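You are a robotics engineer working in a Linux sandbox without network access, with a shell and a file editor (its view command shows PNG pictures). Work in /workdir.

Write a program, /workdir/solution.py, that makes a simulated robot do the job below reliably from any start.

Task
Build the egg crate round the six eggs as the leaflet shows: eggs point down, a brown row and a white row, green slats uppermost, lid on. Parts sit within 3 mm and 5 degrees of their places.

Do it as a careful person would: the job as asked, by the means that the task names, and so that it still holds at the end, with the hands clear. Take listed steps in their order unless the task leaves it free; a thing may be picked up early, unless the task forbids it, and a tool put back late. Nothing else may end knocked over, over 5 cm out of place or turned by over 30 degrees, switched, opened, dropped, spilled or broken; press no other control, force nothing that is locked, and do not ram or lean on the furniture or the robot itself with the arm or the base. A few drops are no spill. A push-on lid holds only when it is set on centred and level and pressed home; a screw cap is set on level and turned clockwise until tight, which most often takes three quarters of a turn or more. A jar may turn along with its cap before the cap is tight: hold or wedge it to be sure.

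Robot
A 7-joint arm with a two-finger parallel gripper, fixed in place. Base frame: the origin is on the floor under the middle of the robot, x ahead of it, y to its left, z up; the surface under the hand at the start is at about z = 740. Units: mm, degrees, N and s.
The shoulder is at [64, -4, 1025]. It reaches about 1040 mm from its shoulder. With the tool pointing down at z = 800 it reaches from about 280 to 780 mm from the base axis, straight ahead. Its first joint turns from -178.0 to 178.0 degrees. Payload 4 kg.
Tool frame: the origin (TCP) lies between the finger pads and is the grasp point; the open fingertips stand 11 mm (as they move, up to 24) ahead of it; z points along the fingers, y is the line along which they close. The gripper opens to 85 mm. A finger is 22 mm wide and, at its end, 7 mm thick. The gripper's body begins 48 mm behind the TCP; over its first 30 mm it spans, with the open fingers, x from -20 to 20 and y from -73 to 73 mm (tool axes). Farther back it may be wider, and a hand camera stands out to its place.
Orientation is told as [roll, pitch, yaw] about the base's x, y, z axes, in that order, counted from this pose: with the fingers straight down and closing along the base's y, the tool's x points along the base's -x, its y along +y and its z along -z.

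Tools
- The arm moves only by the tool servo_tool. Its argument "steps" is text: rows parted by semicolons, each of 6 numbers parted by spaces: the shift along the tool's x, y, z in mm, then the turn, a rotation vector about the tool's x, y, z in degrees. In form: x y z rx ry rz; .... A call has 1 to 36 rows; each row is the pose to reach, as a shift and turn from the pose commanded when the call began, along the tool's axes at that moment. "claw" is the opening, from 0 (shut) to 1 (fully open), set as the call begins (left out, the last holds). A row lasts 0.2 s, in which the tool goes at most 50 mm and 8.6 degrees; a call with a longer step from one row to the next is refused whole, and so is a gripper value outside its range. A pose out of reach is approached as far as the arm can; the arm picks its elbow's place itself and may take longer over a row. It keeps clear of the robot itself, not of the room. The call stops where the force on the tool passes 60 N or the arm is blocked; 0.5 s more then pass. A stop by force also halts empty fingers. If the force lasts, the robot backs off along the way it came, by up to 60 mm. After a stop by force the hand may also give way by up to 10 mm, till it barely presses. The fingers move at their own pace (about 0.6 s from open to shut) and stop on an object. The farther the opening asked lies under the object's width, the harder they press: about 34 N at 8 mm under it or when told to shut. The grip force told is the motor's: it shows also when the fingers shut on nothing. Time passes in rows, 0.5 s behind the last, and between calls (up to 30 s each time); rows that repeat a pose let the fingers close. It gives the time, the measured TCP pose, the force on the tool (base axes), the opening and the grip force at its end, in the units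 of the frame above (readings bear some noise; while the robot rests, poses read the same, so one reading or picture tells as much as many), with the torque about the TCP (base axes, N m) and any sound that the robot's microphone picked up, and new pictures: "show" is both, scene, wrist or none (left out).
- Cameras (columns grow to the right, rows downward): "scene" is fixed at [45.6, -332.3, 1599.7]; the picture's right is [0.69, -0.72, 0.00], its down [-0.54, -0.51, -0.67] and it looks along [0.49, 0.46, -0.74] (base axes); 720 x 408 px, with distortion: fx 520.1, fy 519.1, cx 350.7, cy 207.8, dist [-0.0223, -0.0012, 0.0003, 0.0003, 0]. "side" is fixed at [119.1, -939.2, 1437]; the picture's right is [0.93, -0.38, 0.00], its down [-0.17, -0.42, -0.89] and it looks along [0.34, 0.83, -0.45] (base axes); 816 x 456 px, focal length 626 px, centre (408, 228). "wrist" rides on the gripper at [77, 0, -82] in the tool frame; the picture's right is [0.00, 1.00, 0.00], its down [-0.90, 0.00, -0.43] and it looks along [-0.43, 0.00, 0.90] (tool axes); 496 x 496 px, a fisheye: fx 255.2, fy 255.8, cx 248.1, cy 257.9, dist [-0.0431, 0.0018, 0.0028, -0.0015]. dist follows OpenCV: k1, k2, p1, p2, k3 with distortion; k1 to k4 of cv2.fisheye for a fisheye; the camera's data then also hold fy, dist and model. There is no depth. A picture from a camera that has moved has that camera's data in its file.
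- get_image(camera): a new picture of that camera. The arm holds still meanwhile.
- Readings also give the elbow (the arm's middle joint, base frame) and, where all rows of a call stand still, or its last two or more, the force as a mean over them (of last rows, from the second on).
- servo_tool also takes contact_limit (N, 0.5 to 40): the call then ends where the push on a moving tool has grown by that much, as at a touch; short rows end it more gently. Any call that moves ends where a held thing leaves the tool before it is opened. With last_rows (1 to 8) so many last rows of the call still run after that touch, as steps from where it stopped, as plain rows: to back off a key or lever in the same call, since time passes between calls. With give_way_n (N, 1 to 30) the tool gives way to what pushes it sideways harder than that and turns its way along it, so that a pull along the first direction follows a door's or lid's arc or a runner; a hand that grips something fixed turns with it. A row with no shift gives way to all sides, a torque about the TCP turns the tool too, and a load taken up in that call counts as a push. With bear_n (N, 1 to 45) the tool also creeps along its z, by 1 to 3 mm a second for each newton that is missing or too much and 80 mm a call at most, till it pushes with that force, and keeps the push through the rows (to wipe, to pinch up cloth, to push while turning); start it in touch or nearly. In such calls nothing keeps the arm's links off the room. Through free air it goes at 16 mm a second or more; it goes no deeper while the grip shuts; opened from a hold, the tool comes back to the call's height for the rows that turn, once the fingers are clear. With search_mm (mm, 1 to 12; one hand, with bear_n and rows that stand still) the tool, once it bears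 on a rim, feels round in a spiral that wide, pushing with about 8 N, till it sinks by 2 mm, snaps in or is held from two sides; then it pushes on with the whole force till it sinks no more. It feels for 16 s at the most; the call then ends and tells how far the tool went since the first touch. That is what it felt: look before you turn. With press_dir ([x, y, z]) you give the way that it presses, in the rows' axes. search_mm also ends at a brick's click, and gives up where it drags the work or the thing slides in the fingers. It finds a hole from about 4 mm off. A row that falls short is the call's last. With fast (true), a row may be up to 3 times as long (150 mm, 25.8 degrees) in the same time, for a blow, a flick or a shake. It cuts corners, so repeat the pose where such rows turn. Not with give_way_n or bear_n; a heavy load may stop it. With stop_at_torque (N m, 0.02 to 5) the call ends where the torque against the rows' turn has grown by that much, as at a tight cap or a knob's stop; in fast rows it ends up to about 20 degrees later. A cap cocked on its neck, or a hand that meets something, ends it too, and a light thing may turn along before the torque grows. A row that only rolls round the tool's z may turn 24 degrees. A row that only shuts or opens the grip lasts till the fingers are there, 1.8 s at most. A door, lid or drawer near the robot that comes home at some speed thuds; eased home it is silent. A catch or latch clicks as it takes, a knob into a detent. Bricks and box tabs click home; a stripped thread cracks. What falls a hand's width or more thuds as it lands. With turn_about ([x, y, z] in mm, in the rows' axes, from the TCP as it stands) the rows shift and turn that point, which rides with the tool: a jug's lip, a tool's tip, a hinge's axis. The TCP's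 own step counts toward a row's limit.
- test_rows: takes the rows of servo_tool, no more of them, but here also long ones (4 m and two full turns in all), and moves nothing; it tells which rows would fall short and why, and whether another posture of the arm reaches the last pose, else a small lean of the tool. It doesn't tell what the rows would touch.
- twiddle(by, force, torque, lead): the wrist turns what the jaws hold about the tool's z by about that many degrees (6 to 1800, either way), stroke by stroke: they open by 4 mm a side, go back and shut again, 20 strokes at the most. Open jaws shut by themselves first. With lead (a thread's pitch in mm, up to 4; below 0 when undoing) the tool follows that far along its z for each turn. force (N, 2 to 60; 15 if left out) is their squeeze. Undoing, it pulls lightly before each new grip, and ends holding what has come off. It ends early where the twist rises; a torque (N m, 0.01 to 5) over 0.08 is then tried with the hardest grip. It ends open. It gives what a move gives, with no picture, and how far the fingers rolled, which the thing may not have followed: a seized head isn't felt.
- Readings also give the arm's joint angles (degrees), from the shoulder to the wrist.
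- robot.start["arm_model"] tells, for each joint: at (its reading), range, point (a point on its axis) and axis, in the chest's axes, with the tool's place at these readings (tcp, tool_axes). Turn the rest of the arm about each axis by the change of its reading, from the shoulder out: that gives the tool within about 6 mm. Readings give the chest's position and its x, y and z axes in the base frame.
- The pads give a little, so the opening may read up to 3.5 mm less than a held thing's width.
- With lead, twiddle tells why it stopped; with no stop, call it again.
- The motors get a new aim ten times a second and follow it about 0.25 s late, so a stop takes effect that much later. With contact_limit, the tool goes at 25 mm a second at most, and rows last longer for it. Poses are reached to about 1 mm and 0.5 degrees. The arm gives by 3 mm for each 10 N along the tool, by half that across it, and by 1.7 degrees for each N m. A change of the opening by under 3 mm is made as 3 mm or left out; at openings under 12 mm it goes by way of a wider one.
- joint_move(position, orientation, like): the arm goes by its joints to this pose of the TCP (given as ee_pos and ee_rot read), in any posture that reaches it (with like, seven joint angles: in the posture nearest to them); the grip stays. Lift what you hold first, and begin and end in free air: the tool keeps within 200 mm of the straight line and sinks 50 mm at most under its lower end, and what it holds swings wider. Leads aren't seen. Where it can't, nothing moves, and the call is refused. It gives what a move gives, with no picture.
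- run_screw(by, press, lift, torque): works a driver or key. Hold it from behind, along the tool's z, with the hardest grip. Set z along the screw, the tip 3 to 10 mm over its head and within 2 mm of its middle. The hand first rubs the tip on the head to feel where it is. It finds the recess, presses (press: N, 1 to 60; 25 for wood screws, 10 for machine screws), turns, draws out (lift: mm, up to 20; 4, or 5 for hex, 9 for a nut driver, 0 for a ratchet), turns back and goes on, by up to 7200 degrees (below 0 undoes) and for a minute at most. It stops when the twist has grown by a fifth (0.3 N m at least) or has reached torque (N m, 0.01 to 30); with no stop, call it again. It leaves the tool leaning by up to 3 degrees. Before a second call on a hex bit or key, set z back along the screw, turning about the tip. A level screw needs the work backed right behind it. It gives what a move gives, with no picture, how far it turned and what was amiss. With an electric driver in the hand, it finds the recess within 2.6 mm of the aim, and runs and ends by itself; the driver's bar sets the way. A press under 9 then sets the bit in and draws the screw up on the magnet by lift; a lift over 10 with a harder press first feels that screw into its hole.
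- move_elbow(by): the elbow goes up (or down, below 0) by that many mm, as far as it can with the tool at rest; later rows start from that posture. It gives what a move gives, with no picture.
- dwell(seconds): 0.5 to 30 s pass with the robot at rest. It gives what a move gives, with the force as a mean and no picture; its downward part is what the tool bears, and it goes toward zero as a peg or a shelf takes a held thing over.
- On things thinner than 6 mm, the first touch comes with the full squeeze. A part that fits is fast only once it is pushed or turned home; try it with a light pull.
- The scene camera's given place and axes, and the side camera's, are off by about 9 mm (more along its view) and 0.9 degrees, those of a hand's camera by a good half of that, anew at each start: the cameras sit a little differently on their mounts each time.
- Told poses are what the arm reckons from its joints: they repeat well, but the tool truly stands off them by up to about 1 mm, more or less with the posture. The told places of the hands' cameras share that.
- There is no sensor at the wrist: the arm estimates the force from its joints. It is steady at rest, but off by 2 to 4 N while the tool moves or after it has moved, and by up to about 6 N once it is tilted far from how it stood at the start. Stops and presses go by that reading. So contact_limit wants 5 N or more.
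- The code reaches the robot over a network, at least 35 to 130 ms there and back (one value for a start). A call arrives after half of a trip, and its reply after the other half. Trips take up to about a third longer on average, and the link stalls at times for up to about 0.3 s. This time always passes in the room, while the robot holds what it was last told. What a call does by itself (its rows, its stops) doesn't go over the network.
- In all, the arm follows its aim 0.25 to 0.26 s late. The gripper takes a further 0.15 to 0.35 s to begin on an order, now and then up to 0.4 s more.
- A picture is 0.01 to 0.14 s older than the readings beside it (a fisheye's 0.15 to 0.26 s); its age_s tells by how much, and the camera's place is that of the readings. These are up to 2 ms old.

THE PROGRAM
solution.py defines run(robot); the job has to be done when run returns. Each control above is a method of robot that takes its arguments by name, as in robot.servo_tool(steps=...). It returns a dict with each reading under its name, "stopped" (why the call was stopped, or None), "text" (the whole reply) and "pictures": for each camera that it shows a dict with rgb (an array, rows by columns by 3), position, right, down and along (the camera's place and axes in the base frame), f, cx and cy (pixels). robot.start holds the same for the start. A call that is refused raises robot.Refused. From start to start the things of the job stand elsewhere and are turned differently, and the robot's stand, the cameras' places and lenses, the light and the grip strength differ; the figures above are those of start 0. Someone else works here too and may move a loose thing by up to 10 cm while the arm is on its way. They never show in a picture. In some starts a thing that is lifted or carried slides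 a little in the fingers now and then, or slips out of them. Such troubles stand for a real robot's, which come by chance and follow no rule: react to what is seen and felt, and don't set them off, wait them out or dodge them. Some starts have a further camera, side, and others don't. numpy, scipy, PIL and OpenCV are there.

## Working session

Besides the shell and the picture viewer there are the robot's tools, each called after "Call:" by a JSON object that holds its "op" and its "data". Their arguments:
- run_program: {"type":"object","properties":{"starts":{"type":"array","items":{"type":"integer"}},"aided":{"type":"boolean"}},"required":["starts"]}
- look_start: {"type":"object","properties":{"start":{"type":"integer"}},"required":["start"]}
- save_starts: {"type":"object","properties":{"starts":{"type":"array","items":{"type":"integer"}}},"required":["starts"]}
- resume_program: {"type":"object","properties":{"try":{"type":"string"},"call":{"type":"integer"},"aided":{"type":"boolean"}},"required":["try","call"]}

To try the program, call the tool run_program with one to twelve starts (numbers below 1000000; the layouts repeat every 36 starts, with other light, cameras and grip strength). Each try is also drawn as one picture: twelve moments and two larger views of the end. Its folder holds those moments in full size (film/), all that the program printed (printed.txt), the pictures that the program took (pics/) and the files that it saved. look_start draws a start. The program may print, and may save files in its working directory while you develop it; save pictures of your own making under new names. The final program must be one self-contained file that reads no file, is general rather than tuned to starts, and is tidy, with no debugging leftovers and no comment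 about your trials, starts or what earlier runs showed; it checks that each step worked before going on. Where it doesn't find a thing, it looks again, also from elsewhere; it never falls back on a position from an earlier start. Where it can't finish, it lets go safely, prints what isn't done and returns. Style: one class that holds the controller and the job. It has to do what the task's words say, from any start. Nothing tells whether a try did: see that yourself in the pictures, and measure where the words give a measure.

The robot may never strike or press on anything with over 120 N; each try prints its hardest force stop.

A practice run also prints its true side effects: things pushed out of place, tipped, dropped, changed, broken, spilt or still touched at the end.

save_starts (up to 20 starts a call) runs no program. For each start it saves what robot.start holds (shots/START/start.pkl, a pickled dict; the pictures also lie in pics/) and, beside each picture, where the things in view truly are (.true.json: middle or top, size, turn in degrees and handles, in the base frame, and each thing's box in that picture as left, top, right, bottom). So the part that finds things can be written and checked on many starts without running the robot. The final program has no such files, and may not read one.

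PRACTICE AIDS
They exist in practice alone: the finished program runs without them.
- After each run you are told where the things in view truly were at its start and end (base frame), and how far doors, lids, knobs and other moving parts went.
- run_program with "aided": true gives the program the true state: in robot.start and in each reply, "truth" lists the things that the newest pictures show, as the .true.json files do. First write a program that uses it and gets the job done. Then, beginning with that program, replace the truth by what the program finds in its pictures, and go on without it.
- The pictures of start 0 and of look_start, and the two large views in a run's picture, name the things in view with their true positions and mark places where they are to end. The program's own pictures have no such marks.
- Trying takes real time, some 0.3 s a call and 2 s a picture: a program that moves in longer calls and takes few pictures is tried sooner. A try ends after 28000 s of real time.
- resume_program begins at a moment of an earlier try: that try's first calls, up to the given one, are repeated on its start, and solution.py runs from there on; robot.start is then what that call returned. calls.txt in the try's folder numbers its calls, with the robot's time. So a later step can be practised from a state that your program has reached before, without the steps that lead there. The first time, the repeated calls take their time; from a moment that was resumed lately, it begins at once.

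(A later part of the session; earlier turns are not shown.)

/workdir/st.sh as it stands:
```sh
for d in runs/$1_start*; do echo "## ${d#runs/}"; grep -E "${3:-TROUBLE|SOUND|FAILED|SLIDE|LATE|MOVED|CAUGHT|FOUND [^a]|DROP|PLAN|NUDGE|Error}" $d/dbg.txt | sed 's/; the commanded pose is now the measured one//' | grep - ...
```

Call:
{"op": "run_program", "data": {"starts": [72,73,74,75,76,77,78,79,80,81,82,83], "aided": true}}

```text
start 72: the program ran to its end; ended at 1675 s after 807 calls; force stops 0; side effects: none; picture: runs/028_start72/film.png
truly, at the start (base frame, mm): egg crate frame middle [651.0, 237.0, 786.0], turned -87.0 degrees; long slat middle [541.0, 463.0, 763.0], turned -88.0 degrees; short slat middle [548.0, 37.0, 763.0], turned -86.0 degrees; long slat middle [585.0, 464.0, 763.0], turned -88.0 degrees; short slat middle [592.0, 41.0, 763.0], turned -86.0 degrees; long slat middle [629.0, 465.0, 763.0], turned -88.0 degrees; short slat middle [636.0, 44.0, 763.0], turned -86.0 degrees; long slat middle [673.0, 466.0, 763.0], turned -88.0 degrees; short slat middle [680.0, 47.0, 763.0], turned -86.0 degrees; long divider middle [717.0, 467.0, 762.0], turned -88.0 degrees; cross divider middle [724.0, 50.0, 762.0], turned -86.0 degrees; cross divider middle [768.0, 53.0, 762.0], turned -86.0 degrees; brown egg middle [502.0, -155.0, 776.0], turned -61.0 degrees; brown egg middle [568.0, -117.0, 776.0], turned -61.0 degrees; brown egg middle [635.0, -80.0, 776.0], turned -61.0 degrees; white egg middle [540.0, -221.0, 776.0], turned -61.0 degrees
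truly, at the end (base frame, mm): egg crate frame middle [643.0, 228.0, 786.0], turned -87.0 degrees; long slat middle [703.0, 231.0, 773.0], turned -87.0 degrees; short slat middle [639.0, 316.0, 773.0], turned -177.0 degrees; long slat middle [584.0, 224.0, 773.0], turned -87.0 degrees; short slat middle [648.0, 140.0, 773.0], turned -177.0 degrees; long slat middle [704.0, 232.0, 803.0], turned -87.0 degrees; short slat middle [638.0, 316.0, 803.0], turned -177.0 degrees; long slat middle [584.0, 224.0, 803.0], turned -87.0 degrees; short slat middle [367.0, 526.0, 755.0], turned -60.0 degrees; long divider middle [643.0, 228.0, 760.0], turned -87.0 degrees; cross divider middle [642.0, 256.0, 760.0], turned -177.0 degrees; cross divider middle [646.0, 200.0, 760.0], turned -177.0 degrees; brown egg middle [612.0, 282.0, 775.0], turned 108.0 degrees; brown egg middle [619.0, 170.0, 775.0], turned 168.0 degrees; brown egg middle [615.0, 226.0, 775.0], turned -102.0 degrees; white egg middle [668.0, 285.0, 775.0], turned 18.0 degrees
The short green slat: it does not go down.
The short green slat: it does not go down.
The short green slat: it does not go down.
The short green slat: it does not go down.
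The short green slat: it does not go down.
The short green slat: it does not go down.
The short green slat: it does not go down.
The short green slat: it does not go down.
Stopped: the short green slat could not be set in. Not set in: short green slat, lid.

start 73: the program ran to its end; ended at 111 s after 45 calls; force stops 0; side effects: ec spine is still touched; picture: runs/028_start73/film.png
truly, at the start (base frame, mm): egg crate frame middle [610.0, 238.0, 786.0], turned -96.0 degrees; long slat middle [575.0, 456.0, 763.0], turned -83.0 degrees; short slat middle [505.0, 52.0, 763.0], turned -98.0 degrees; long slat middle [618.0, 461.0, 763.0], turned -83.0 degrees; short slat middle [549.0, 46.0, 763.0], turned -98.0 degrees; long slat middle [662.0, 466.0, 763.0], turned -83.0 degrees; short slat middle [592.0, 40.0, 763.0], turned -98.0 degrees; long slat middle [706.0, 472.0, 763.0], turned -83.0 degrees; short slat middle [636.0, 35.0, 763.0], turned -98.0 degrees; long divider middle [749.0, 477.0, 762.0], turned -83.0 degrees; cross divider middle [679.0, 29.0, 762.0], turned -98.0 degrees; cross divider middle [723.0, 23.0, 762.0], turned -98.0 degrees; brown egg middle [611.0, -119.0, 776.0], turned -85.0 degrees; brown egg middle [687.0, -113.0, 776.0], turned -85.0 degrees; brown egg middle [762.0, -107.0, 776.0], turned -85.0 degrees; white egg middle [617.0, -195.0, 776.0], turned -85.0 degrees
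truly, at the end (base frame, mm): egg crate frame middle [610.0, 238.0, 786.0], turned -96.0 degrees; long slat middle [573.0, 456.0, 763.0], turned -83.0 degrees; short slat middle [505.0, 52.0, 763.0], turned -98.0 degrees; long slat middle [617.0, 461.0, 763.0], turned -83.0 degrees; short slat middle [549.0, 46.0, 763.0], turned -98.0 degrees; long slat middle [660.0, 467.0, 763.0], turned -83.0 degrees; short slat middle [592.0, 40.0, 763.0], turned -98.0 degrees; long slat middle [704.0, 472.0, 763.0], turned -83.0 degrees; short slat middle [636.0, 35.0, 763.0], turned -98.0 degrees; long divider middle [731.0, 472.0, 943.0], turned -83.0 degrees; cross divider middle [679.0, 29.0, 762.0], turned -98.0 degrees; cross divider middle [723.0, 23.0, 762.0], turned -98.0 degrees; brown egg middle [611.0, -119.0, 776.0], turned -85.0 degrees; brown egg middle [687.0, -113.0, 776.0], turned -85.0 degrees; brown egg middle [762.0, -107.0, 776.0], turned -85.0 degrees; white egg middle [617.0, -195.0, 776.0], turned -85.0 degrees
The long divider: the place is out of reach.
Trying again, since the place is out of reach.
Trying again, since the place is out of reach.
Trying again, since the place is out of reach.
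Trying again, since the place is out of reach.
Stopped: the place is out of reach. Not set in: long divider, cross divider, cross divider, brown egg, brown egg, brown egg, white egg, white egg, white egg, long plain slat, long plain slat, short plain slat, short plain slat, long green slat, long green slat, short green slat, short green slat, lid.
The hand could not be cleared: the place is out of reach.

start 74: the program ran to its end; ended at 909 s after 466 calls; force stops 0; side effects: none; picture: runs/028_start74/film.png
truly, at the start (base frame, mm): egg crate frame middle [652.0, 232.0, 786.0], turned -98.0 degrees; long slat middle [519.0, 455.0, 763.0], turned -85.0 degrees; short slat middle [540.0, 45.0, 763.0], turned -90.0 degrees; long slat middle [563.0, 459.0, 763.0], turned -85.0 degrees; short slat middle [584.0, 45.0, 763.0], turned -90.0 degrees; long slat middle [606.0, 463.0, 763.0], turned -85.0 degrees; short slat middle [628.0, 45.0, 763.0], turned -90.0 degrees; long slat middle [650.0, 467.0, 763.0], turned -85.0 degrees; short slat middle [672.0, 45.0, 763.0], turned -90.0 degrees; long divider middle [694.0, 471.0, 762.0], turned -85.0 degrees; cross divider middle [716.0, 45.0, 762.0], turned -90.0 degrees; cross divider middle [760.0, 45.0, 762.0], turned -90.0 degrees; brown egg middle [675.0, -69.0, 776.0], turned -108.0 degrees; brown egg middle [748.0, -92.0, 776.0], turned -108.0 degrees; brown egg middle [820.0, -115.0, 776.0], turned -108.0 degrees; white egg middle [652.0, -141.0, 776.0], turned -108.0 degrees
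truly, at the end (base frame, mm): egg crate frame middle [561.0, 240.0, 786.0], turned -99.0 degrees; long slat middle [620.0, 231.0, 773.0], turned -99.0 degrees; short slat middle [573.0, 327.0, 773.0], turned 171.0 degrees; long slat middle [502.0, 249.0, 773.0], turned -99.0 degrees; short slat middle [547.0, 153.0, 773.0], turned 171.0 degrees; long slat middle [620.0, 231.0, 803.0], turned -99.0 degrees; short slat middle [574.0, 327.0, 803.0], turned 171.0 degrees; long slat middle [502.0, 249.0, 803.0], turned -99.0 degrees; short slat middle [548.0, 153.0, 803.0], turned 171.0 degrees; long divider middle [561.0, 239.0, 760.0], turned -99.0 degrees; cross divider middle [565.0, 267.0, 760.0], turned 171.0 degrees; cross divider middle [557.0, 212.0, 760.0], turned 171.0 degrees; brown egg middle [525.0, 189.0, 775.0], turned 126.0 degrees; brown egg middle [542.0, 300.0, 776.0], turned 18.0 degrees; brown egg middle [533.0, 244.0, 775.0], turned -54.0 degrees; white egg middle [597.0, 291.0, 775.0], turned -54.0 degrees
The crate is built and its lid is on.

start 75: the program ran to its end; ended at 1228 s after 666 calls; force stops 0; side effects: none; picture: runs/028_start75/film.png
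truly, at the start (base frame, mm): egg crate frame middle [655.0, 249.0, 786.0], turned -115.0 degrees; long slat middle [478.0, 475.0, 763.0], turned -89.0 degrees; short slat middle [508.0, 43.0, 763.0], turned -92.0 degrees; long slat middle [522.0, 476.0, 763.0], turned -89.0 degrees; short slat middle [552.0, 41.0, 763.0], turned -92.0 degrees; long slat middle [566.0, 477.0, 763.0], turned -89.0 degrees; short slat middle [596.0, 39.0, 763.0], turned -92.0 degrees; long slat middle [610.0, 478.0, 763.0], turned -89.0 degrees; short slat middle [640.0, 38.0, 763.0], turned -92.0 degrees; long divider middle [654.0, 479.0, 762.0], turned -89.0 degrees; cross divider middle [684.0, 36.0, 762.0], turned -92.0 degrees; cross divider middle [728.0, 34.0, 762.0], turned -92.0 degrees; brown egg middle [642.0, -107.0, 776.0], turned -81.0 degrees; brown egg middle [717.0, -95.0, 776.0], turned -81.0 degrees; brown egg middle [792.0, -83.0, 776.0], turned -81.0 degrees; white egg middle [654.0, -182.0, 776.0], turned -81.0 degrees
truly, at the end (base frame, mm): egg crate frame middle [656.0, 249.0, 786.0], turned -116.0 degrees; long slat middle [710.0, 222.0, 773.0], turned -116.0 degrees; short slat middle [694.0, 328.0, 773.0], turned 154.0 degrees; long slat middle [602.0, 275.0, 773.0], turned -116.0 degrees; short slat middle [618.0, 169.0, 773.0], turned 154.0 degrees; long slat middle [710.0, 223.0, 803.0], turned -116.0 degrees; short slat middle [694.0, 328.0, 803.0], turned 154.0 degrees; long slat middle [602.0, 275.0, 803.0], turned -116.0 degrees; short slat middle [617.0, 170.0, 803.0], turned 154.0 degrees; long divider middle [656.0, 249.0, 760.0], turned -116.0 degrees; cross divider middle [668.0, 274.0, 760.0], turned 154.0 degrees; cross divider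 middle [644.0, 223.0, 760.0], turned 154.0 degrees; brown egg middle [630.0, 261.0, 775.0], turned -131.0 degrees; brown egg middle [606.0, 212.0, 775.0], turned 124.0 degrees; brown egg middle [655.0, 311.0, 775.0], turned 49.0 degrees; white egg middle [705.0, 287.0, 775.0], turned -41.0 degrees
The long divider: it has slipped out of the fingers.
The cross divider: it does not sit in the fingers as it should.
The crate is built and its lid is on.

start 76: the program ran to its end; ended at 429 s after 141 calls; force stops 0; side effects: none; picture: runs/028_start76/film.png
truly, at the start (base frame, mm): egg crate frame middle [639.0, 242.0, 786.0], turned -90.0 degrees; long slat middle [486.0, 478.0, 763.0], turned -94.0 degrees; short slat middle [562.0, 24.0, 763.0], turned -88.0 degrees; long slat middle [530.0, 475.0, 763.0], turned -94.0 degrees; short slat middle [606.0, 25.0, 763.0], turned -88.0 degrees; long slat middle [573.0, 471.0, 763.0], turned -94.0 degrees; short slat middle [650.0, 26.0, 763.0], turned -88.0 degrees; long slat middle [617.0, 468.0, 763.0], turned -94.0 degrees; short slat middle [694.0, 27.0, 763.0], turned -88.0 degrees; long divider middle [661.0, 465.0, 762.0], turned -94.0 degrees; cross divider middle [738.0, 29.0, 762.0], turned -88.0 degrees; cross divider middle [782.0, 30.0, 762.0], turned -88.0 degrees; brown egg middle [508.0, -141.0, 776.0], turned -74.0 degrees; brown egg middle [581.0, -120.0, 776.0], turned -74.0 degrees; brown egg middle [654.0, -99.0, 776.0], turned -74.0 degrees; white egg middle [529.0, -214.0, 776.0], turned -74.0 degrees
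truly, at the end (base frame, mm): egg crate frame middle [639.0, 242.0, 786.0], turned -90.0 degrees; long slat middle [485.0, 478.0, 763.0], turned -94.0 degrees; short slat middle [562.0, 24.0, 763.0], turned -88.0 degrees; long slat middle [529.0, 475.0, 763.0], turned -94.0 degrees; short slat middle [606.0, 25.0, 763.0], turned -88.0 degrees; long slat middle [573.0, 471.0, 763.0], turned -94.0 degrees; short slat middle [650.0, 26.0, 763.0], turned -88.0 degrees; long slat middle [617.0, 468.0, 763.0], turned -94.0 degrees; short slat middle [694.0, 27.0, 763.0], turned -88.0 degrees; long divider middle [269.0, -47.0, 742.0], turned -168.0 degrees; cross divider middle [738.0, 29.0, 762.0], turned -88.0 degrees; cross divider middle [782.0, 30.0, 762.0], turned -88.0 degrees; brown egg middle [508.0, -141.0, 776.0], turned -74.0 degrees; brown egg middle [581.0, -120.0, 776.0], turned -74.0 degrees; brown egg middle [654.0, -99.0, 776.0], turned -74.0 degrees; white egg middle [529.0, -214.0, 776.0], turned -74.0 degrees
The long divider: it has slipped out of the fingers.
Trying again, since it is not where it lay.
Trying again, since a move was refused: row 6 steps farther than a row can; nothing moved.
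Trying again, since a move was refused: row 6 steps farther than a row can; nothing moved.
Trying again, since a move was refused: row 6 steps farther than a row can; nothing moved.
Stopped: a move was refused: row 6 steps farther than a row can; nothing moved. Not set in: long divider, cross divider, cross divider, brown egg, brown egg, brown egg, white egg, white egg, white egg, long plain slat, long plain slat, short plain slat, short plain slat, long green slat, long green slat, short green slat, short green slat, lid.

start 77: the program ran to its end; ended at 730 s after 368 calls; force stops 0; side effects: none; picture: runs/028_start77/film.png
truly, at the start (base frame, mm): egg crate frame middle [606.0, 230.0, 786.0], turned -97.0 degrees; long slat middle [490.0, 474.0, 763.0], turned -89.0 degrees; short slat middle [540.0, 45.0, 763.0], turned -90.0 degrees; long slat middle [534.0, 475.0, 763.0], turned -89.0 degrees; short slat middle [584.0, 45.0, 763.0], turned -90.0 degrees; long slat middle [578.0, 476.0, 763.0], turned -89.0 degrees; short slat middle [628.0, 45.0, 763.0], turned -90.0 degrees; long slat middle [622.0, 477.0, 763.0], turned -89.0 degrees; short slat middle [672.0, 45.0, 763.0], turned -90.0 degrees; long divider middle [666.0, 478.0, 762.0], turned -89.0 degrees; cross divider middle [716.0, 45.0, 762.0], turned -90.0 degrees; cross divider middle [760.0, 45.0, 762.0], turned -90.0 degrees; brown egg middle [452.0, -68.0, 776.0], turned -105.0 degrees; brown egg middle [525.0, -87.0, 776.0], turned -105.0 degrees; brown egg middle [598.0, -107.0, 776.0], turned -105.0 degrees; white egg middle [432.0, -141.0, 776.0], turned -105.0 degrees
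truly, at the end (base frame, mm): egg crate frame middle [606.0, 233.0, 786.0], turned -98.0 degrees; long slat middle [665.0, 225.0, 773.0], turned -98.0 degrees; short slat middle [617.0, 320.0, 773.0], turned 172.0 degrees; long slat middle [547.0, 242.0, 773.0], turned -98.0 degrees; short slat middle [594.0, 147.0, 773.0], turned 172.0 degrees; long slat middle [665.0, 226.0, 803.0], turned -98.0 degrees; short slat middle [618.0, 321.0, 803.0], turned 172.0 degrees; long slat middle [546.0, 241.0, 803.0], turned -98.0 degrees; short slat middle [594.0, 147.0, 803.0], turned 172.0 degrees; long divider middle [606.0, 234.0, 760.0], turned -98.0 degrees; cross divider middle [610.0, 261.0, 760.0], turned 172.0 degrees; cross divider middle [602.0, 205.0, 760.0], turned 172.0 degrees; brown egg middle [586.0, 293.0, 775.0], turned 37.0 degrees; brown egg middle [578.0, 237.0, 775.0], turned -143.0 degrees; brown egg middle [571.0, 182.0, 775.0], turned 127.0 degrees; white egg middle [641.0, 285.0, 775.0], turned -53.0 degrees
The crate is built and its lid is on.

start 78: the program ran to its end; ended at 747 s after 376 calls; force stops 0; side effects: none; picture: runs/028_start78/film.png
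truly, at the start (base frame, mm): egg crate frame middle [665.0, 231.0, 786.0], turned -99.0 degrees; long slat middle [434.0, 455.0, 763.0], turned -85.0 degrees; short slat middle [500.0, 22.0, 763.0], turned -86.0 degrees; long slat middle [478.0, 459.0, 763.0], turned -85.0 degrees; short slat middle [544.0, 26.0, 763.0], turned -86.0 degrees; long slat middle [521.0, 463.0, 763.0], turned -85.0 degrees; short slat middle [588.0, 29.0, 763.0], turned -86.0 degrees; long slat middle [565.0, 466.0, 763.0], turned -85.0 degrees; short slat middle [632.0, 32.0, 763.0], turned -86.0 degrees; long divider middle [609.0, 470.0, 762.0], turned -85.0 degrees; cross divider middle [676.0, 36.0, 762.0], turned -86.0 degrees; cross divider middle [720.0, 39.0, 762.0], turned -86.0 degrees; brown egg middle [555.0, -137.0, 776.0], turned -81.0 degrees; brown egg middle [630.0, -125.0, 776.0], turned -81.0 degrees; brown egg middle [705.0, -112.0, 776.0], turned -81.0 degrees; white egg middle [567.0, -212.0, 776.0], turned -81.0 degrees
truly, at the end (base frame, mm): egg crate frame middle [667.0, 236.0, 786.0], turned -99.0 degrees; long slat middle [726.0, 227.0, 773.0], turned -99.0 degrees; short slat middle [680.0, 323.0, 773.0], turned 171.0 degrees; long slat middle [607.0, 246.0, 773.0], turned -99.0 degrees; short slat middle [654.0, 149.0, 773.0], turned 171.0 degrees; long slat middle [726.0, 227.0, 803.0], turned -99.0 degrees; short slat middle [681.0, 323.0, 803.0], turned 171.0 degrees; long slat middle [608.0, 246.0, 803.0], turned -99.0 degrees; short slat middle [653.0, 149.0, 803.0], turned 171.0 degrees; long divider middle [667.0, 235.0, 760.0], turned -99.0 degrees; cross divider middle [671.0, 264.0, 760.0], turned 171.0 degrees; cross divider middle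 [662.0, 208.0, 760.0], turned 171.0 degrees; brown egg middle [648.0, 296.0, 775.0], turned 66.0 degrees; brown egg middle [639.0, 240.0, 775.0], turned -114.0 degrees; brown egg middle [631.0, 185.0, 775.0], turned 156.0 degrees; white egg middle [703.0, 287.0, 775.0], turned -24.0 degrees
The crate is built and its lid is on.

start 79: the program ran to its end; ended at 945 s after 496 calls; force stops 0; side effects: none; picture: runs/028_start79/film.png
truly, at the start (base frame, mm): egg crate frame middle [651.0, 241.0, 786.0], turned -101.0 degrees; long slat middle [535.0, 463.0, 763.0], turned -86.0 degrees; short slat middle [540.0, 45.0, 763.0], turned -90.0 degrees; long slat middle [579.0, 466.0, 763.0], turned -86.0 degrees; short slat middle [584.0, 45.0, 763.0], turned -90.0 degrees; long slat middle [623.0, 469.0, 763.0], turned -86.0 degrees; short slat middle [628.0, 45.0, 763.0], turned -90.0 degrees; long slat middle [667.0, 472.0, 763.0], turned -86.0 degrees; short slat middle [672.0, 45.0, 763.0], turned -90.0 degrees; long divider middle [710.0, 475.0, 762.0], turned -86.0 degrees; cross divider middle [716.0, 45.0, 762.0], turned -90.0 degrees; cross divider middle [760.0, 45.0, 762.0], turned -90.0 degrees; brown egg middle [535.0, -68.0, 776.0], turned -88.0 degrees; brown egg middle [611.0, -66.0, 776.0], turned -88.0 degrees; brown egg middle [687.0, -63.0, 776.0], turned -88.0 degrees; white egg middle [538.0, -144.0, 776.0], turned -88.0 degrees
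truly, at the end (base frame, mm): egg crate frame middle [649.0, 246.0, 786.0], turned -101.0 degrees; long slat middle [708.0, 235.0, 773.0], turned -101.0 degrees; short slat middle [666.0, 332.0, 773.0], turned 169.0 degrees; long slat middle [590.0, 258.0, 773.0], turned -101.0 degrees; short slat middle [632.0, 159.0, 773.0], turned 169.0 degrees; long slat middle [708.0, 235.0, 803.0], turned -101.0 degrees; short slat middle [666.0, 332.0, 803.0], turned 169.0 degrees; long slat middle [590.0, 257.0, 803.0], turned -101.0 degrees; short slat middle [632.0, 160.0, 803.0], turned 169.0 degrees; long divider middle [648.0, 245.0, 760.0], turned -101.0 degrees; cross divider middle [654.0, 273.0, 760.0], turned 169.0 degrees; cross divider middle [643.0, 218.0, 760.0], turned 169.0 degrees; brown egg middle [611.0, 196.0, 775.0], turned 124.0 degrees; brown egg middle [621.0, 251.0, 775.0], turned -146.0 degrees; brown egg middle [632.0, 306.0, 775.0], turned 34.0 degrees; white egg middle [687.0, 295.0, 775.0], turned -26.0 degrees
The cross divider: it does not sit in the fingers as it should.
The crate is built and its lid is on.

start 80: the program ran to its end; ended at 979 s after 550 calls; force stops 0; side effects: none; picture: runs/028_start80/film.png
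truly, at the start (base frame, mm): egg crate frame middle [616.0, 228.0, 786.0], turned -83.0 degrees; long slat middle [527.0, 468.0, 763.0], turned -92.0 degrees; short slat middle [465.0, 18.0, 763.0], turned -89.0 degrees; long slat middle [571.0, 466.0, 763.0], turned -92.0 degrees; short slat middle [509.0, 18.0, 763.0], turned -89.0 degrees; long slat middle [615.0, 464.0, 763.0], turned -92.0 degrees; short slat middle [553.0, 19.0, 763.0], turned -89.0 degrees; long slat middle [659.0, 462.0, 763.0], turned -92.0 degrees; short slat middle [597.0, 20.0, 763.0], turned -89.0 degrees; long divider middle [703.0, 460.0, 762.0], turned -92.0 degrees; cross divider middle [641.0, 20.0, 762.0], turned -89.0 degrees; cross divider middle [685.0, 21.0, 762.0], turned -89.0 degrees; brown egg middle [670.0, -110.0, 776.0], turned -88.0 degrees; brown egg middle [746.0, -107.0, 776.0], turned -88.0 degrees; brown egg middle [822.0, -104.0, 776.0], turned -88.0 degrees; white egg middle [673.0, -186.0, 776.0], turned -88.0 degrees
truly, at the end (base frame, mm): egg crate frame middle [625.0, 228.0, 786.0], turned -84.0 degrees; long slat middle [684.0, 234.0, 773.0], turned -84.0 degrees; short slat middle [615.0, 315.0, 773.0], turned -174.0 degrees; long slat middle [565.0, 222.0, 773.0], turned -84.0 degrees; short slat middle [634.0, 140.0, 773.0], turned -174.0 degrees; long slat middle [685.0, 234.0, 803.0], turned -84.0 degrees; short slat middle [616.0, 315.0, 803.0], turned -174.0 degrees; long slat middle [565.0, 222.0, 803.0], turned -84.0 degrees; short slat middle [633.0, 140.0, 803.0], turned -174.0 degrees; long divider middle [624.0, 227.0, 760.0], turned -84.0 degrees; cross divider middle [622.0, 255.0, 760.0], turned -174.0 degrees; cross divider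 middle [628.0, 200.0, 760.0], turned -174.0 degrees; brown egg middle [603.0, 169.0, 775.0], turned 141.0 degrees; brown egg middle [597.0, 225.0, 775.0], turned -129.0 degrees; brown egg middle [591.0, 281.0, 775.0], turned 51.0 degrees; white egg middle [647.0, 286.0, 775.0], turned -9.0 degrees
The crate is built and its lid is on.

start 81: the program ran to its end; ended at 1163 s after 608 calls; force stops 0; side effects: none; picture: runs/028_start81/film.png
truly, at the start (base frame, mm): egg crate frame middle [631.0, 241.0, 786.0], turned -86.0 degrees; long slat middle [503.0, 485.0, 763.0], turned -94.0 degrees; short slat middle [529.0, 48.0, 763.0], turned -89.0 degrees; long slat middle [547.0, 482.0, 763.0], turned -94.0 degrees; short slat middle [573.0, 49.0, 763.0], turned -89.0 degrees; long slat middle [591.0, 479.0, 763.0], turned -94.0 degrees; short slat middle [617.0, 50.0, 763.0], turned -89.0 degrees; long slat middle [635.0, 476.0, 763.0], turned -94.0 degrees; short slat middle [661.0, 50.0, 763.0], turned -89.0 degrees; long divider middle [679.0, 473.0, 762.0], turned -94.0 degrees; cross divider middle [705.0, 51.0, 762.0], turned -89.0 degrees; cross divider middle [749.0, 52.0, 762.0], turned -89.0 degrees; brown egg middle [508.0, -146.0, 776.0], turned -61.0 degrees; brown egg middle [575.0, -109.0, 776.0], turned -61.0 degrees; brown egg middle [641.0, -72.0, 776.0], turned -61.0 degrees; white egg middle [546.0, -213.0, 776.0], turned -61.0 degrees
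truly, at the end (base frame, mm): egg crate frame middle [673.0, 250.0, 786.0], turned -88.0 degrees; long slat middle [733.0, 252.0, 773.0], turned -88.0 degrees; short slat middle [670.0, 338.0, 773.0], turned -178.0 degrees; long slat middle [613.0, 248.0, 773.0], turned -88.0 degrees; short slat middle [677.0, 162.0, 773.0], turned -178.0 degrees; long slat middle [733.0, 253.0, 803.0], turned -88.0 degrees; short slat middle [670.0, 338.0, 803.0], turned -178.0 degrees; long slat middle [613.0, 247.0, 803.0], turned -88.0 degrees; short slat middle [677.0, 162.0, 803.0], turned -178.0 degrees; long divider middle [673.0, 250.0, 760.0], turned -88.0 degrees; cross divider middle [672.0, 278.0, 760.0], turned -178.0 degrees; cross divider middle [674.0, 222.0, 760.0], turned -178.0 degrees; brown egg middle [643.0, 305.0, 775.0], turned 107.0 degrees; brown egg middle [647.0, 193.0, 775.0], turned 167.0 degrees; brown egg middle [644.0, 248.0, 775.0], turned -99.0 degrees; white egg middle [699.0, 307.0, 775.0], turned 17.0 degrees
Trying again, since the pictures of the frame do not agree.
The long green slat: it does not go down.
The short green slat: it does not go down.
The crate is built and its lid is on.

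start 82: the program ran to its end; ended at 568 s after 286 calls; force stops 0; side effects: none; picture: runs/028_start82/film.png
truly, at the start (base frame, mm): egg crate frame middle [616.0, 247.0, 786.0], turned -81.0 degrees; long slat middle [506.0, 466.0, 763.0], turned -88.0 degrees; short slat middle [478.0, 28.0, 763.0], turned -98.0 degrees; long slat middle [550.0, 468.0, 763.0], turned -88.0 degrees; short slat middle [522.0, 22.0, 763.0], turned -98.0 degrees; long slat middle [594.0, 469.0, 763.0], turned -88.0 degrees; short slat middle [566.0, 16.0, 763.0], turned -98.0 degrees; long slat middle [638.0, 471.0, 763.0], turned -88.0 degrees; short slat middle [609.0, 10.0, 763.0], turned -98.0 degrees; long divider middle [682.0, 472.0, 762.0], turned -88.0 degrees; cross divider middle [653.0, 5.0, 762.0], turned -98.0 degrees; cross divider middle [696.0, -1.0, 762.0], turned -98.0 degrees; brown egg middle [585.0, -111.0, 776.0], turned -96.0 degrees; brown egg middle [661.0, -118.0, 776.0], turned -96.0 degrees; brown egg middle [737.0, -126.0, 776.0], turned -96.0 degrees; white egg middle [577.0, -186.0, 776.0], turned -96.0 degrees
truly, at the end (base frame, mm): egg crate frame middle [617.0, 248.0, 786.0], turned -81.0 degrees; long slat middle [505.0, 466.0, 763.0], turned -88.0 degrees; short slat middle [478.0, 28.0, 763.0], turned -98.0 degrees; long slat middle [549.0, 467.0, 763.0], turned -88.0 degrees; short slat middle [522.0, 22.0, 763.0], turned -98.0 degrees; long slat middle [593.0, 469.0, 763.0], turned -88.0 degrees; short slat middle [566.0, 16.0, 763.0], turned -98.0 degrees; long slat middle [637.0, 471.0, 763.0], turned -88.0 degrees; short slat middle [609.0, 10.0, 763.0], turned -98.0 degrees; long divider middle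 [361.0, 429.0, 742.0], turned -60.0 degrees; cross divider middle [612.0, 276.0, 760.0], turned -81.0 degrees; cross divider middle [696.0, -1.0, 762.0], turned -98.0 degrees; brown egg middle [585.0, -111.0, 776.0], turned -96.0 degrees; brown egg middle [661.0, -118.0, 776.0], turned -96.0 degrees; brown egg middle [737.0, -126.0, 776.0], turned -96.0 degrees; white egg middle [577.0, -186.0, 776.0], turned -96.0 degrees
The cross divider: the arm is held back.
The cross divider: the arm is held back.
The cross divider: the arm is held back.
The cross divider: the arm is held back.
The cross divider: the arm is held back.
The cross divider: the arm is held back.
The cross divider: the arm is held back.
The cross divider: the arm is held back.
Stopped: the cross divider could not be set in. Not set in: cross divider, cross divider, brown egg, brown egg, brown egg, white egg, white egg, white egg, long plain slat, long plain slat, short plain slat, short plain slat, long green slat, long green slat, short green slat, short green slat, lid.

start 83: the program ran to its end; ended at 1840 s after 890 calls; force stops 0; side effects: none; picture: runs/028_start83/film.png
truly, at the start (base frame, mm): egg crate frame middle [648.0, 235.0, 786.0], turned -103.0 degrees; long slat middle [542.0, 461.0, 763.0], turned -85.0 degrees; short slat middle [540.0, 45.0, 763.0], turned -90.0 degrees; long slat middle [586.0, 465.0, 763.0], turned -85.0 degrees; short slat middle [584.0, 45.0, 763.0], turned -90.0 degrees; long slat middle [630.0, 469.0, 763.0], turned -85.0 degrees; short slat middle [628.0, 45.0, 763.0], turned -90.0 degrees; long slat middle [674.0, 473.0, 763.0], turned -85.0 degrees; short slat middle [672.0, 45.0, 763.0], turned -90.0 degrees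; long divider middle [718.0, 477.0, 762.0], turned -85.0 degrees; cross divider middle [716.0, 45.0, 762.0], turned -90.0 degrees; cross divider middle [760.0, 45.0, 762.0], turned -90.0 degrees; brown egg middle [445.0, -126.0, 776.0], turned -68.0 degrees; brown egg middle [515.0, -98.0, 776.0], turned -68.0 degrees; brown egg middle [586.0, -70.0, 776.0], turned -68.0 degrees; white egg middle [473.0, -197.0, 776.0], turned -68.0 degrees
truly, at the end (base frame, mm): egg crate frame middle [560.0, 253.0, 786.0], turned -101.0 degrees; long slat middle [619.0, 241.0, 773.0], turned -101.0 degrees; short slat middle [577.0, 339.0, 773.0], turned 169.0 degrees; long slat middle [502.0, 264.0, 773.0], turned -101.0 degrees; short slat middle [544.0, 166.0, 773.0], turned 169.0 degrees; long slat middle [619.0, 242.0, 803.0], turned -101.0 degrees; short slat middle [577.0, 339.0, 803.0], turned 169.0 degrees; long slat middle [502.0, 264.0, 803.0], turned -101.0 degrees; short slat middle [544.0, 166.0, 803.0], turned 169.0 degrees; long divider middle [561.0, 253.0, 760.0], turned -101.0 degrees; cross divider middle [566.0, 280.0, 760.0], turned 169.0 degrees; cross divider middle [555.0, 225.0, 760.0], turned 169.0 degrees; brown egg middle [543.0, 313.0, 775.0], turned 64.0 degrees; brown egg middle [533.0, 258.0, 775.0], turned -116.0 degrees; brown egg middle [523.0, 203.0, 775.0], turned 154.0 degrees; white egg middle [578.0, 191.0, 775.0], turned -89.0 degrees
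Trying again, since the pictures of the frame do not agree.
The long plain slat: it does not sit in the fingers as it should.
The short plain slat: it does not sit in the fingers as it should.
The short green slat: it does not go down.
The short green slat: it does not go down.
The short green slat: it does not go down.
The short green slat: it does not go down.
The short green slat: it does not go down.
The short green slat: it does not go down.
Trying again, since it has slipped out of the fingers.
The short green slat: it does not go down.
The crate is built and its lid is on.
```

```bash
cd /workdir; sh st.sh 028 170
```

```text
## 028_start72
CAUGHT short green slat 15.22
CAUGHT short green slat 12.48
CAUGHT short green slat 12.14
TROUBLE short green slat it does not go down 972.4 [646.5, 152.6, 839.0]
LATE [ 0.89  2.19 -1.06  0.34  0.09  0.23] time_s: 983.2 | ee_pos: [364.7, 535.4, 795.2] | ee_rot: [-0.4, 15.2, -60.2] | ft_force: [0.6, -0.2, 0.1] | torque: [-0.01, -0.0
LATE [-1.11 -1.12  2.41  0.34 -0.22  0.38] time_s: 1015.2 | ee_pos: [363.4, 534.8, 816.3] | ee_rot: [-0.4, 14.8, -60.5] | ft_force: [0.0, 1.0, 1.2] | torque: [-0.17, -0.0
CAUGHT short green slat 15.56
CAUGHT short green slat 12.74
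CAUGHT short green slat 12.41
TROUBLE short green slat it does not go down 1071.3 [647.0, 153.3, 837.1]
CAUGHT short green slat 12.02
CAUGHT short green slat 12.13
CAUGHT short green slat 11.95
TROUBLE short green slat it does not go down 1165.8 [645.6, 153.5, 837.4]
LATE [ 2.2  -0.37 -3.16 -0.08  0.45  0.25] time_s: 1222.1 | ee_pos: [643.3, 154.2, 866.1] | ee_rot: [0.0, 14.0, 179.6] | ft_force: [3.0, 4.0, 2.7] | torque: [-0.19, 0.09,
CAUGHT short green slat 22.29
CAUGHT short green slat 19.88
CAUGHT short green slat 18.88
TROUBLE short green slat it does not go down 1262.0 [642.5, 153.8, 845.2]
CAUGHT short green slat 9.85
CAUGHT short green slat 9.62
CAUGHT short green slat 9.58
TROUBLE short green slat it does not go down 1357.2 [641.2, 150.4, 836.2]
CAUGHT short green slat 9.05
CAUGHT short green slat 8.84
CAUGHT short green slat 8.3
TROUBLE short green slat it does not go down 1452.3 [641.7, 147.7, 834.7]
CAUGHT short green slat 7.65
CAUGHT short green slat 7.32
CAUGHT short green slat 6.99
TROUBLE short green slat it does not go down 1547.1 [644.2, 145.1, 833.5]
CAUGHT short green slat 7.14
CAUGHT short green slat 7.15
CAUGHT short green slat 6.92
TROUBLE short green slat it does not go down 1640.0 [642.7, 142.6, 833.7]
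FAILED the short green slat could not be set in
## 028_start73
TROUBLE long divider the place is out of reach 107.3 [752.3, 415.3, 874.4]
TROUBLE again the place is out of reach
FAILED the place is out of reach
## 028_start74
SLIDE lid (np.float64(-100.0), 10) [706.29 702.99 738.49] -165.83 25.0
MOVED lid 12.24 [610.59 709.81 738.56] 867.5
## 028_start75
TROUBLE long divider it has slipped out of the fingers 99.7 [654.5, 472.4, 832.3]
FOUND long divider drop1 0.82/808 [655. 478. 763.] tilt 3 pitch 0 | err [ 1.4 -1.5  0.9] tilt 0 t 119.5
TROUBLE cross divider it does not sit in the fingers as it should 229.9 [616.8, 234.4, 880.2]
SLIDE lid (np.float64(-190.0), 0) [563.71 706.48 738.92] 159.63 20.0
MOVED lid 14.35 [368.21 710.4  738.06] 1188.4
## 028_start76
TROUBLE long divider it has slipped out of the fingers 104.3 [661.3, 458.2, 832.3]
FOUND long divider drop1 0.87/470 [662. 464. 755.] tilt 179 pitch -0 | err [ 1.3 -0.4 -7.4] tilt 1 t 124.8
PLAN faces w 4/22 (yaw -94 tilt 45 cam 0.7 strain 0.66) -> (yaw 90 tilt 45 cam -0.7 strain 0.55) [360. -34. 822.] up [-1.  0.  0.] t 161.3
PLAN faces w 4/22 (yaw -90 tilt 60 cam -0.9 strain 0.91) -> (yaw -60 tilt 30 cam 0.5 strain 0.89) [360. 300. 739.] up [0. 0. 1.] t 208.3
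TROUBLE again it is not where it lay
TROUBLE again a move was refused: row 6 steps farther than a row can; nothing moved
FAILED a move was refused: row 6 steps farther than a row can; nothing moved
## 028_start77
## 028_start78
SLIDE lid (np.float64(-80.0), 10) [632.87 696.39 738.11] 176.62 25.0
MOVED lid 10.41 [556.69 704.19 737.69] 705.8
## 028_start79
TROUBLE cross divider it does not sit in the fingers as it should 166.9 [617.9, 218.6, 878.1]
SLIDE lid (np.float64(-80.0), 10) [632.54 699.5  737.7 ] 178.14 25.0
## 028_start80
## 028_start81
TROUBLE again the pictures of the frame do not agree
SLIDE frame [-27.08  -6.56]
CAUGHT long green slat 4.56
TROUBLE long green slat it does not go down 838.3 [733.5, 244.8, 830.1]
CAUGHT short green slat 4.27
CAUGHT short green slat 4.17
TROUBLE short green slat it does not go down 1002.5 [662.9, 337.4, 829.7]
## 028_start82
LATE [ 2.77 -0.65 -4.45  0.11  0.78  0.06] time_s: 142.3 | ee_pos: [585.4, 271.7, 812.8] | ee_rot: [-0.1, 15.5, -171.2] | ft_force: [-3.2, 2.6, 6.4] | torque: [-0.32, -0.
TROUBLE cross divider the arm is held back 144.5 [585.4, 271.7, 812.8]
LATE [ 2.65 -1.03 -3.95  0.15  0.61 -0.02] time_s: 197.0 | ee_pos: [584.5, 271.7, 813.0] | ee_rot: [-0.1, 15.7, -171.1] | ft_force: [-2.1, 0.1, 5.4] | torque: [0.03, -0.4
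TROUBLE cross divider the arm is held back 199.1 [584.5, 271.7, 813.0]
LATE [ 3.53 -0.53 -4.1   0.26  0.77 -0.16] time_s: 252.0 | ee_pos: [585.2, 271.4, 812.8] | ee_rot: [-0.2, 15.8, -171.0] | ft_force: [-2.6, 0.5, 6.5] | torque: [-0.1, -0.5
TROUBLE cross divider the arm is held back 254.1 [585.2, 271.5, 812.8]
LATE [ 2.44 -0.26 -4.23  0.02  0.51  0.03] time_s: 307.2 | ee_pos: [584.6, 270.8, 813.5] | ee_rot: [0.0, 15.5, -171.1] | ft_force: [-3.6, -0.1, 6.0] | torque: [-0.06, -0.
TROUBLE cross divider the arm is held back 309.3 [584.6, 271.0, 813.5]
LATE [ 3.12  0.06 -4.11  0.01  0.63  0.26] time_s: 362.3 | ee_pos: [585.6, 271.1, 812.9] | ee_rot: [-0.1, 15.3, -171.4] | ft_force: [-3.6, -2.7, 5.5] | torque: [0.34, -0.
TROUBLE cross divider the arm is held back 364.5 [585.6, 271.2, 812.9]
LATE [ 2.59 -1.12 -3.93  0.3   0.69 -0.35] time_s: 417.2 | ee_pos: [585.9, 272.3, 812.7] | ee_rot: [-0.2, 15.6, -170.8] | ft_force: [-2.9, 0.4, 6.9] | torque: [0.01, -0.6
TROUBLE cross divider the arm is held back 419.3 [585.8, 272.4, 812.7]
LATE [ 2.35  0.02 -3.87  0.08  0.68 -0.01] time_s: 473.0 | ee_pos: [585.5, 271.1, 813.3] | ee_rot: [-0.1, 15.8, -171.2] | ft_force: [-2.7, -0.5, 5.6] | torque: [0.06, -0.
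TROUBLE cross divider the arm is held back 475.2 [585.3, 271.3, 813.3]
LATE [ 2.73  0.23 -4.29 -0.04  0.64  0.08] time_s: 528.3 | ee_pos: [585.0, 270.9, 813.4] | ee_rot: [0.0, 15.6, -171.2] | ft_force: [-2.7, -1.3, 5.6] | torque: [0.08, -0.7
TROUBLE cross divider the arm is held back 530.5 [584.9, 271.1, 813.4]
FAILED the cross divider could not be set in
## 028_start83
TROUBLE again the pictures of the frame do not agree
TROUBLE long plain slat it does not sit in the fingers as it should 730.1 [494.7, 255.7, 878.2]
TROUBLE short plain slat it does not sit in the fingers as it should 859.3 [528.8, 165.0, 878.1]
CAUGHT short green slat 11.34
CAUGHT short green slat 11.13
CAUGHT short green slat 11.24
TROUBLE short green slat it does not go down 1116.0 [530.9, 166.9, 837.3]
CAUGHT short green slat 11.24
CAUGHT short green slat 11.02
CAUGHT short green slat 10.89
TROUBLE short green slat it does not go down 1210.9 [533.3, 165.8, 838.7]
CAUGHT short green slat 24.19
CAUGHT short green slat 11.14
CAUGHT short green slat 10.84
TROUBLE short green slat it does not go down 1306.3 [534.7, 166.2, 837.0]
CAUGHT short green slat 11.68
CAUGHT short green slat 10.86
CAUGHT short green slat 10.65
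TROUBLE short green slat it does not go down 1401.5 [535.6, 167.3, 837.0]
CAUGHT short green slat 11.8
CAUGHT short green slat 11.19
CAUGHT short green slat 11.09
TROUBLE short green slat it does not go down 1496.6 [536.1, 168.1, 837.3]
CAUGHT short green slat 13.36
CAUGHT short green slat 13.02
CAUGHT short green slat 12.6
TROUBLE short green slat it does not go down 1591.6 [537.2, 167.6, 839.4]
SOUND heard: thud t 1601.0
TROUBLE again it has slipped out of the fingers
FOUND short green slat drop1 0.88/647 [378. 504. 755.] tilt 2 pitch 0 | err [0.2 1.9 0.3] tilt 0 t 1620.0
CAUGHT short green slat 20.32
CAUGHT short green slat 19.88
CAUGHT short green slat 19.31
TROUBLE short green slat it does not go down 1707.2 [538.8, 168.3, 845.8]
SLIDE lid (np.float64(-40.0), 10) [620.29 713.51 740.17] -169.44 20.0
```

```bash
cd /workdir; f=runs/028_start72/dbg.txt; n=$(grep -n "TROUBLE" $f | head -1 | cut -d: -f1); sed -n "$((n-50)),$((n+10))p" $f | cut -c1-420 | grep -v "^  fit"
```

```text
move [637.22  37.37 802.02] -86 err [ 0.1  -0.41 -0.16  0.15  0.04  0.03] st 589 t 878.3
gripped short green slat 5.9 20.8 [ 0.23 -0.04  0.51  0.18 -0.    0.06]
move [637.29  37.33 832.05] -86 err [0.01 0.21 0.16 0.13 0.03 0.03] st 594 t 883.6
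  TRUTH short slat off [ 0.16 -1.05 -1.19] tilt 1 w 5.9 t 883.6
move [644.72 328.05 877.99] -178 err [ 0.42  0.06 -0.1  -0.11  0.17  0.09] st 619 t 889.4
  TRUTH short slat off [ 0.84 -0.37 -1.47] tilt 0 w 5.9 t 889.4
move [643.89 328.31 865.88] -179 err [ 0.    0.51 -0.02 -0.17  0.15 -0.12] st 616 t 890.6
  TRUTH short slat off [ 0.47 -0.57 -1.16] tilt 0 w 5.9 t 890.6
move [643.86 328.13 862.56] -179 err [ 0.37 -0.36 -0.06 -0.15  0.12 -0.1 ] st 623 t 891.8
down [-0.29 -0.75  0.45 -0.2   0.07  0.14] [-0.8, 0.0, 4.0]
move [616.32 260.35 865.72] -179 err [-0.3  -0.26 -0.06  0.25  0.11  0.01] st 560 t 913.4
LEFT short green slat [ 0.06 -0.65 -0.6  -0.08 -0.16 -0.01] 0.89 172
   IN long slat -0.3 59.8 32.3 t0; short slat -87.7 -1.1 32.3 t0; long slat 0.9 -60.2 32.3 t0; short slat 87.3 -0.3 32.3 t0; long slat -1.3 59.9 62.3 t0; short slat -88.7 -1.1 62.3 t0; long slat 0.9 -60.2 62.3 t0; long divider -0.7 -0.2 19.3 t0; cross divider -28.7 -0.5 19.3 t0; cross divider 28.3 0.1 19.3 t0; brown egg -56.4 -28.9 34.3 t0; brown egg 55.7 -28.5 34.3 t0; brown egg -0.4 -28.2 34.3 t0; white egg -56.1 2
===== short green slat 913.4
GRIP short green slat (15, 0, 0)
move [681.24  40.31 826.98] -86 err [ 0.1  -1.02  0.63 -0.09  0.08  0.24] st 636 t 919.3
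move [680.87  40.45 801.35] -86 err [-0.46 -0.29  0.45 -0.15  0.07  0.11] st 632 t 920.5
gripped short green slat 5.9 21.1 [-0.09 -0.61 -0.13 -0.13  0.1   0.1 ]
move [680.92  40.48 831.42] -86 err [ 0.25 -0.61 -0.32 -0.13  0.06  0.09] st 636 t 925.8
  TRUTH short slat off [-0.09  0.08  0.44] tilt 0 w 5.9 t 925.8
move [647.75 152.62 879.  ] -179 err [-0.35  0.02  0.32  0.13  0.06 -0.17] st 551 t 931.5
  TRUTH short slat off [ 1.01 -0.6  -0.36] tilt 0 w 5.9 t 931.5
move [646.44 152.59 866.37] -179 err [-0.14 -0.21 -0.38 -0.2  -0.05  0.03] st 547 t 932.8
  TRUTH short slat off [ 0.69 -0.64 -0.44] tilt 0 w 5.9 t 932.8
move [646.8  152.53 863.01] -179 err [ 0.39  0.04  0.93 -0.17 -0.14 -0.07] st 554 t 934.0
STOPPED stopped in row 10: the force on the tool changed by as much as was asked; the commanded pose now lies on the row's line, as far along as the tool got [647.9, 152.2, 841.9] [1.6, -0.8, 0.6] 5.9 t 951.0
down [-0.9   0.35 15.22 -0.08 -0.08 -0.06] [1.6, -0.8, 0.6]
CAUGHT short green slat 15.22
STOPPED stopped in row 6: the force on the tool changed by as much as was asked; the commanded pose now lies on the row's line, as far along as the tool got [646.1, 152.6, 839.1] [-0.1, 0.7, 1.6] 5.9 t 958.8
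down [ 0.55 -0.04 12.48  0.01  0.42  0.11] [-0.1, 0.7, 1.6]
CAUGHT short green slat 12.48
STOPPED stopped in row 5: the force on the tool changed by as much as was asked; the commanded pose now lies on the row's line, as far along as the tool got [647.4, 152.8, 838.8] [-0.2, 1.0, -0.8] 5.9 t 966.4
down [-0.55 -0.17 12.14  0.11  0.12  0.29] [-0.2, 1.0, -0.8]
CAUGHT short green slat 12.14
TROUBLE short green slat it does not go down 972.4 [646.5, 152.6, 839.0]
   after long slat [711.0, 242.0, 773.0] -89.0 0
   after short slat [650.0, 329.0, 773.0] -179.0 0
   after long slat [591.0, 239.0, 773.0] -89.0 0
   after short slat [653.0, 153.0, 773.0] -179.0 0
   after long slat [712.0, 243.0, 803.0] -89.0 0
   after short slat [649.0, 329.0, 803.0] -179.0 0
   after long slat [592.0, 239.0, 803.0] -89.0 0
   after short slat [651.0, 153.0, 818.0] -179.0 18
move [646.49 152.59 884.02] -179 err [-0.05 -0.41  0.22 -0.06 -0.3   0.08] st 551 t 974.3
move [646.46 152.66 960.72] -179 err [ 1.14 -0.13  0.32  0.18 -0.15  0.4 ] st 654 t 976.0
```

```bash
cd /workdir; f=runs/028_start82/dbg.txt; n=$(grep -n "=====" $f | head -1 | cut -d: -f1); sed -n "$((n)),$((n+62))p" $f | cut -c1-200
```

```text
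===== long divider 96.5
GRIP long divider (15, 0, 0)
move [648.21 -29.57 828.25] -98 err [ 0.36 -0.36 -0.06 -0.01  0.13 -0.02] st 597 t 102.2
  fit 28 view 16 long rack [-0.31 -0.5   0.04  0.02 -0.02 -0.06] share 0.71/1050
  fit 29 view 16 long divider [ 0.03  0.08 -0.   -0.   -0.   -0.05] share 0.69/137
move [647.77 -29.39 803.24] -98 err [-0.22  0.48 -0.53 -0.1   0.11 -0.12] st 592 t 103.7
gripped long divider 4.0 36.3 [ 0.05  0.19 -0.04 -0.08  0.1  -0.09]
move [647.85 -29.4  833.24] -98 err [ 0.03  0.54  0.16  0.01  0.09 -0.1 ] st 597 t 108.9
  TRUTH cross divider off [-28.53  -0.04   0.02] tilt 0 w 4.0 t 108.9
  fit 30 view 17 long divider [-0.02  0.29  0.    0.02 -0.    0.04] share 0.46/89
move [616.12 241.05 880.11] -81 err [-0.2   0.15  0.06 -0.3  -0.03 -0.02] st 611 t 112.4
  TRUTH cross divider off [-28.29  -0.47   0.09] tilt 0 w 4.0 t 112.4
  fit 31 view 18 frame [0.17 0.28 0.23 0.   0.01 0.02] share 0.89/481
  fit 32 view 18 long divider [ 0.   -0.01  0.01 -0.    0.    0.  ] share 0.62/89
move [616.52 240.93 806.29] -81 err [ 0.12 -0.39  0.44 -0.05 -0.02 -0.01] st 597 t 114.4
  TRUTH egg crate frame off [0.35 0.52 6.23] tilt 0 w 4.0 t 114.4
  fit 33 view 19 frame [ 0.2  -0.07 -0.18  0.01 -0.03  0.05] share 0.81/510
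  fit 34 view 19 long divider [ 0.14 -0.01 -0.   -0.   -0.01  0.  ] share 0.66/89
move [616.46 240.89 799.59] -81 err [-0.18  0.12  0.25  0.03 -0.02  0.08] st 596 t 115.7
work 9.5 at [ 0.05  0.32  0.08 -0.08 -0.01 -0.09] F [-0.6, 0.2, 1.0] [0.18, -0.17, 0.16]
work 5.6 at [-0.03  0.5   0.2   0.02 -0.01 -0.12] F [-0.7, 0.5, 0.7] [0.05, -0.12, 0.24]
work 5.0 at [ 0.12  0.71 -0.42 -0.08 -0.01 -0.09] F [-0.4, 0.1, 0.3] [0.15, -0.09, 0.2]
down [ 0.09  0.58  0.08  0.02 -0.01 -0.12] [-1.5, 0.0, 4.2]
move [550.62 202.95 864.96] -81 err [ 0.47  0.24 -0.54 -0.05 -0.02 -0.03] st 536 t 124.7
  fit 35 view 20 frame [-0.53  0.05 -0.17  0.03 -0.   -0.11] share 0.89/766
  fit 36 view 20 long divider [ 0.91 -0.1   0.5   0.01  0.08 -0.02] share 0.52/222
LEFT long divider [ 0.91 -0.1   0.5   0.01  0.08 -0.02] 0.52 222
   IN cross divider -27.8 0.6 20.2 t0
===== cross divider 124.7
GRIP cross divider (15, 8, 22)
move [676.81 471.65 828.06] -88 err [-0.62  0.34  0.89  0.25 -0.04  0.09] st 705 t 128.8
  fit 37 view 21 short rack [ 0.05 -0.22  0.32  0.07 -0.01  0.06] share 0.66/1053
  fit 38 view 21 cross divider [ 0.02  0.06 -0.    0.   -0.    0.09] share 0.84/110
move [674.58 471.66 803.18] -88 err [-0.17  0.21 -0.04  0.21  0.06  0.19] st 700 t 130.2
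gripped cross divider 4.0 35.9 [ 0.25 -0.43  0.39  0.   -0.29  0.26]
move [674.77 471.67 833.21] -88 err [-0.   -0.03  0.52 -0.2  -0.33  0.01] st 704 t 135.3
  TRUTH long divider off [27.83  0.52 -0.25] tilt 8 w 4.0 t 135.3
  fit 39 view 22 cross divider [ 0.2   0.26  0.    0.01 -0.   -0.01] share 0.76/80
move [584.01 271.09 879.62] -171 err [ 0.49  0.18  0.36 -0.02  0.1   0.18] st 539 t 140.4
  TRUTH long divider off [27.36 -0.23  0.38] tilt 0 w 4.0 t 140.4
  fit 40 view 23 frame [ 0.25 -0.06  0.17  0.07  0.    0.04] share 0.86/802
  fit 41 view 23 cross divider [-0.05 -0.02  0.01 -0.    0.01  0.  ] share 0.67/80
LATE [ 2.77 -0.65 -4.45  0.11  0.78  0.06] time_s: 142.3 | ee_pos: [585.4, 271.7, 812.8] | ee_rot: [-0.1, 15.5, -171.2] | ft_force: [-3.2, 2.6, 6.4] | torque: [-0.32, -0.6, 0.04] | grip_width: 4.0 | g
move [583.97 270.82 807.79] -171 err [ 2.77 -0.65 -4.45  0.11  0.78  0.06] st 522 t 144.5
TROUBLE cross divider the arm is held back 144.5 [585.4, 271.7, 812.8]
   after long divider [586.0, 272.0, 787.0] -171.0 2
   after cross divider [612.0, 275.0, 760.0] -81.0 4
   after cross divider [696.0, -1.0, 762.0] -98.0 0
move [585.4  271.67 857.82] -171 err [ 0.41 -0.28 -0.17 -0.19 -0.02 -0.04] st 530 t 146.5
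move [585.46 271.7  959.89] -171 err [-0.18  0.78  0.49  0.03  0.19 -0.03] st 640 t 148.2
move [373.63 435.92 794.69] -60 err [ 0.07 -0.65  0.21  0.02 -0.16 -0.22] st 515 t 155.1
STOPPED stopped in row 15: the force on the tool changed by as much as was asked; the commanded pose now lies on the row's line, as far along as the tool got [374.2, 435.7, 780.1] [-2.3, -0.6, 1.2] 4.
set down [-0.32  0.39 -0.51  0.09 -0.2   0.  ] [-2.3, -0.6, 1.2]
move [373.65 435.86 780.1 ] -60 err [ 0.31 -1.   -0.53 -0.17  0.2  -0.1 ] st 513 t 159.6
eased [ 0.39 -1.01 -0.95 -0.18  0.2  -0.09] [-0.7, 0.4, 0.9]
move [376.67 430.29 804.37] -60 err [-0.18 -0.02  0.34 -0.15  0.17 -0.08] st 514 t 164.5
move [376.68 430.19 848.97] -60 err [-0.14 -0.52 -0.07 -0.03  0.04  0.03] st 521 t 166.3
move [376.56 430.15 959.9 ] -60 err [-0.28 -0.23  0.5  -0.12  0.04  0.1 ] st 587 t 167.8
unwound [7.3, 15.9, -4.6, 91.8, 3.6, 62.5, -13.0]
move [535.78 213.62 964.46] -156 err [-0.3  -1.18  0.16 -0.03 -0.26 -0.11] st 475 t 174.9
  fit 42 view 24 frame [ 0.18  0.42  0.11  0.02  0.   -0.2 ] share 0.84/785
move [538.3  440.07 951.8 ] -138 err [ 0.49 -0.62  0.71  0.09 -0.31  0.1 ] st 586 t 177.4
  fit 43 view 25 short rack [ 0.09 -0.48  0.01  0.03 -0.   -0.05] share 0.59/944
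```

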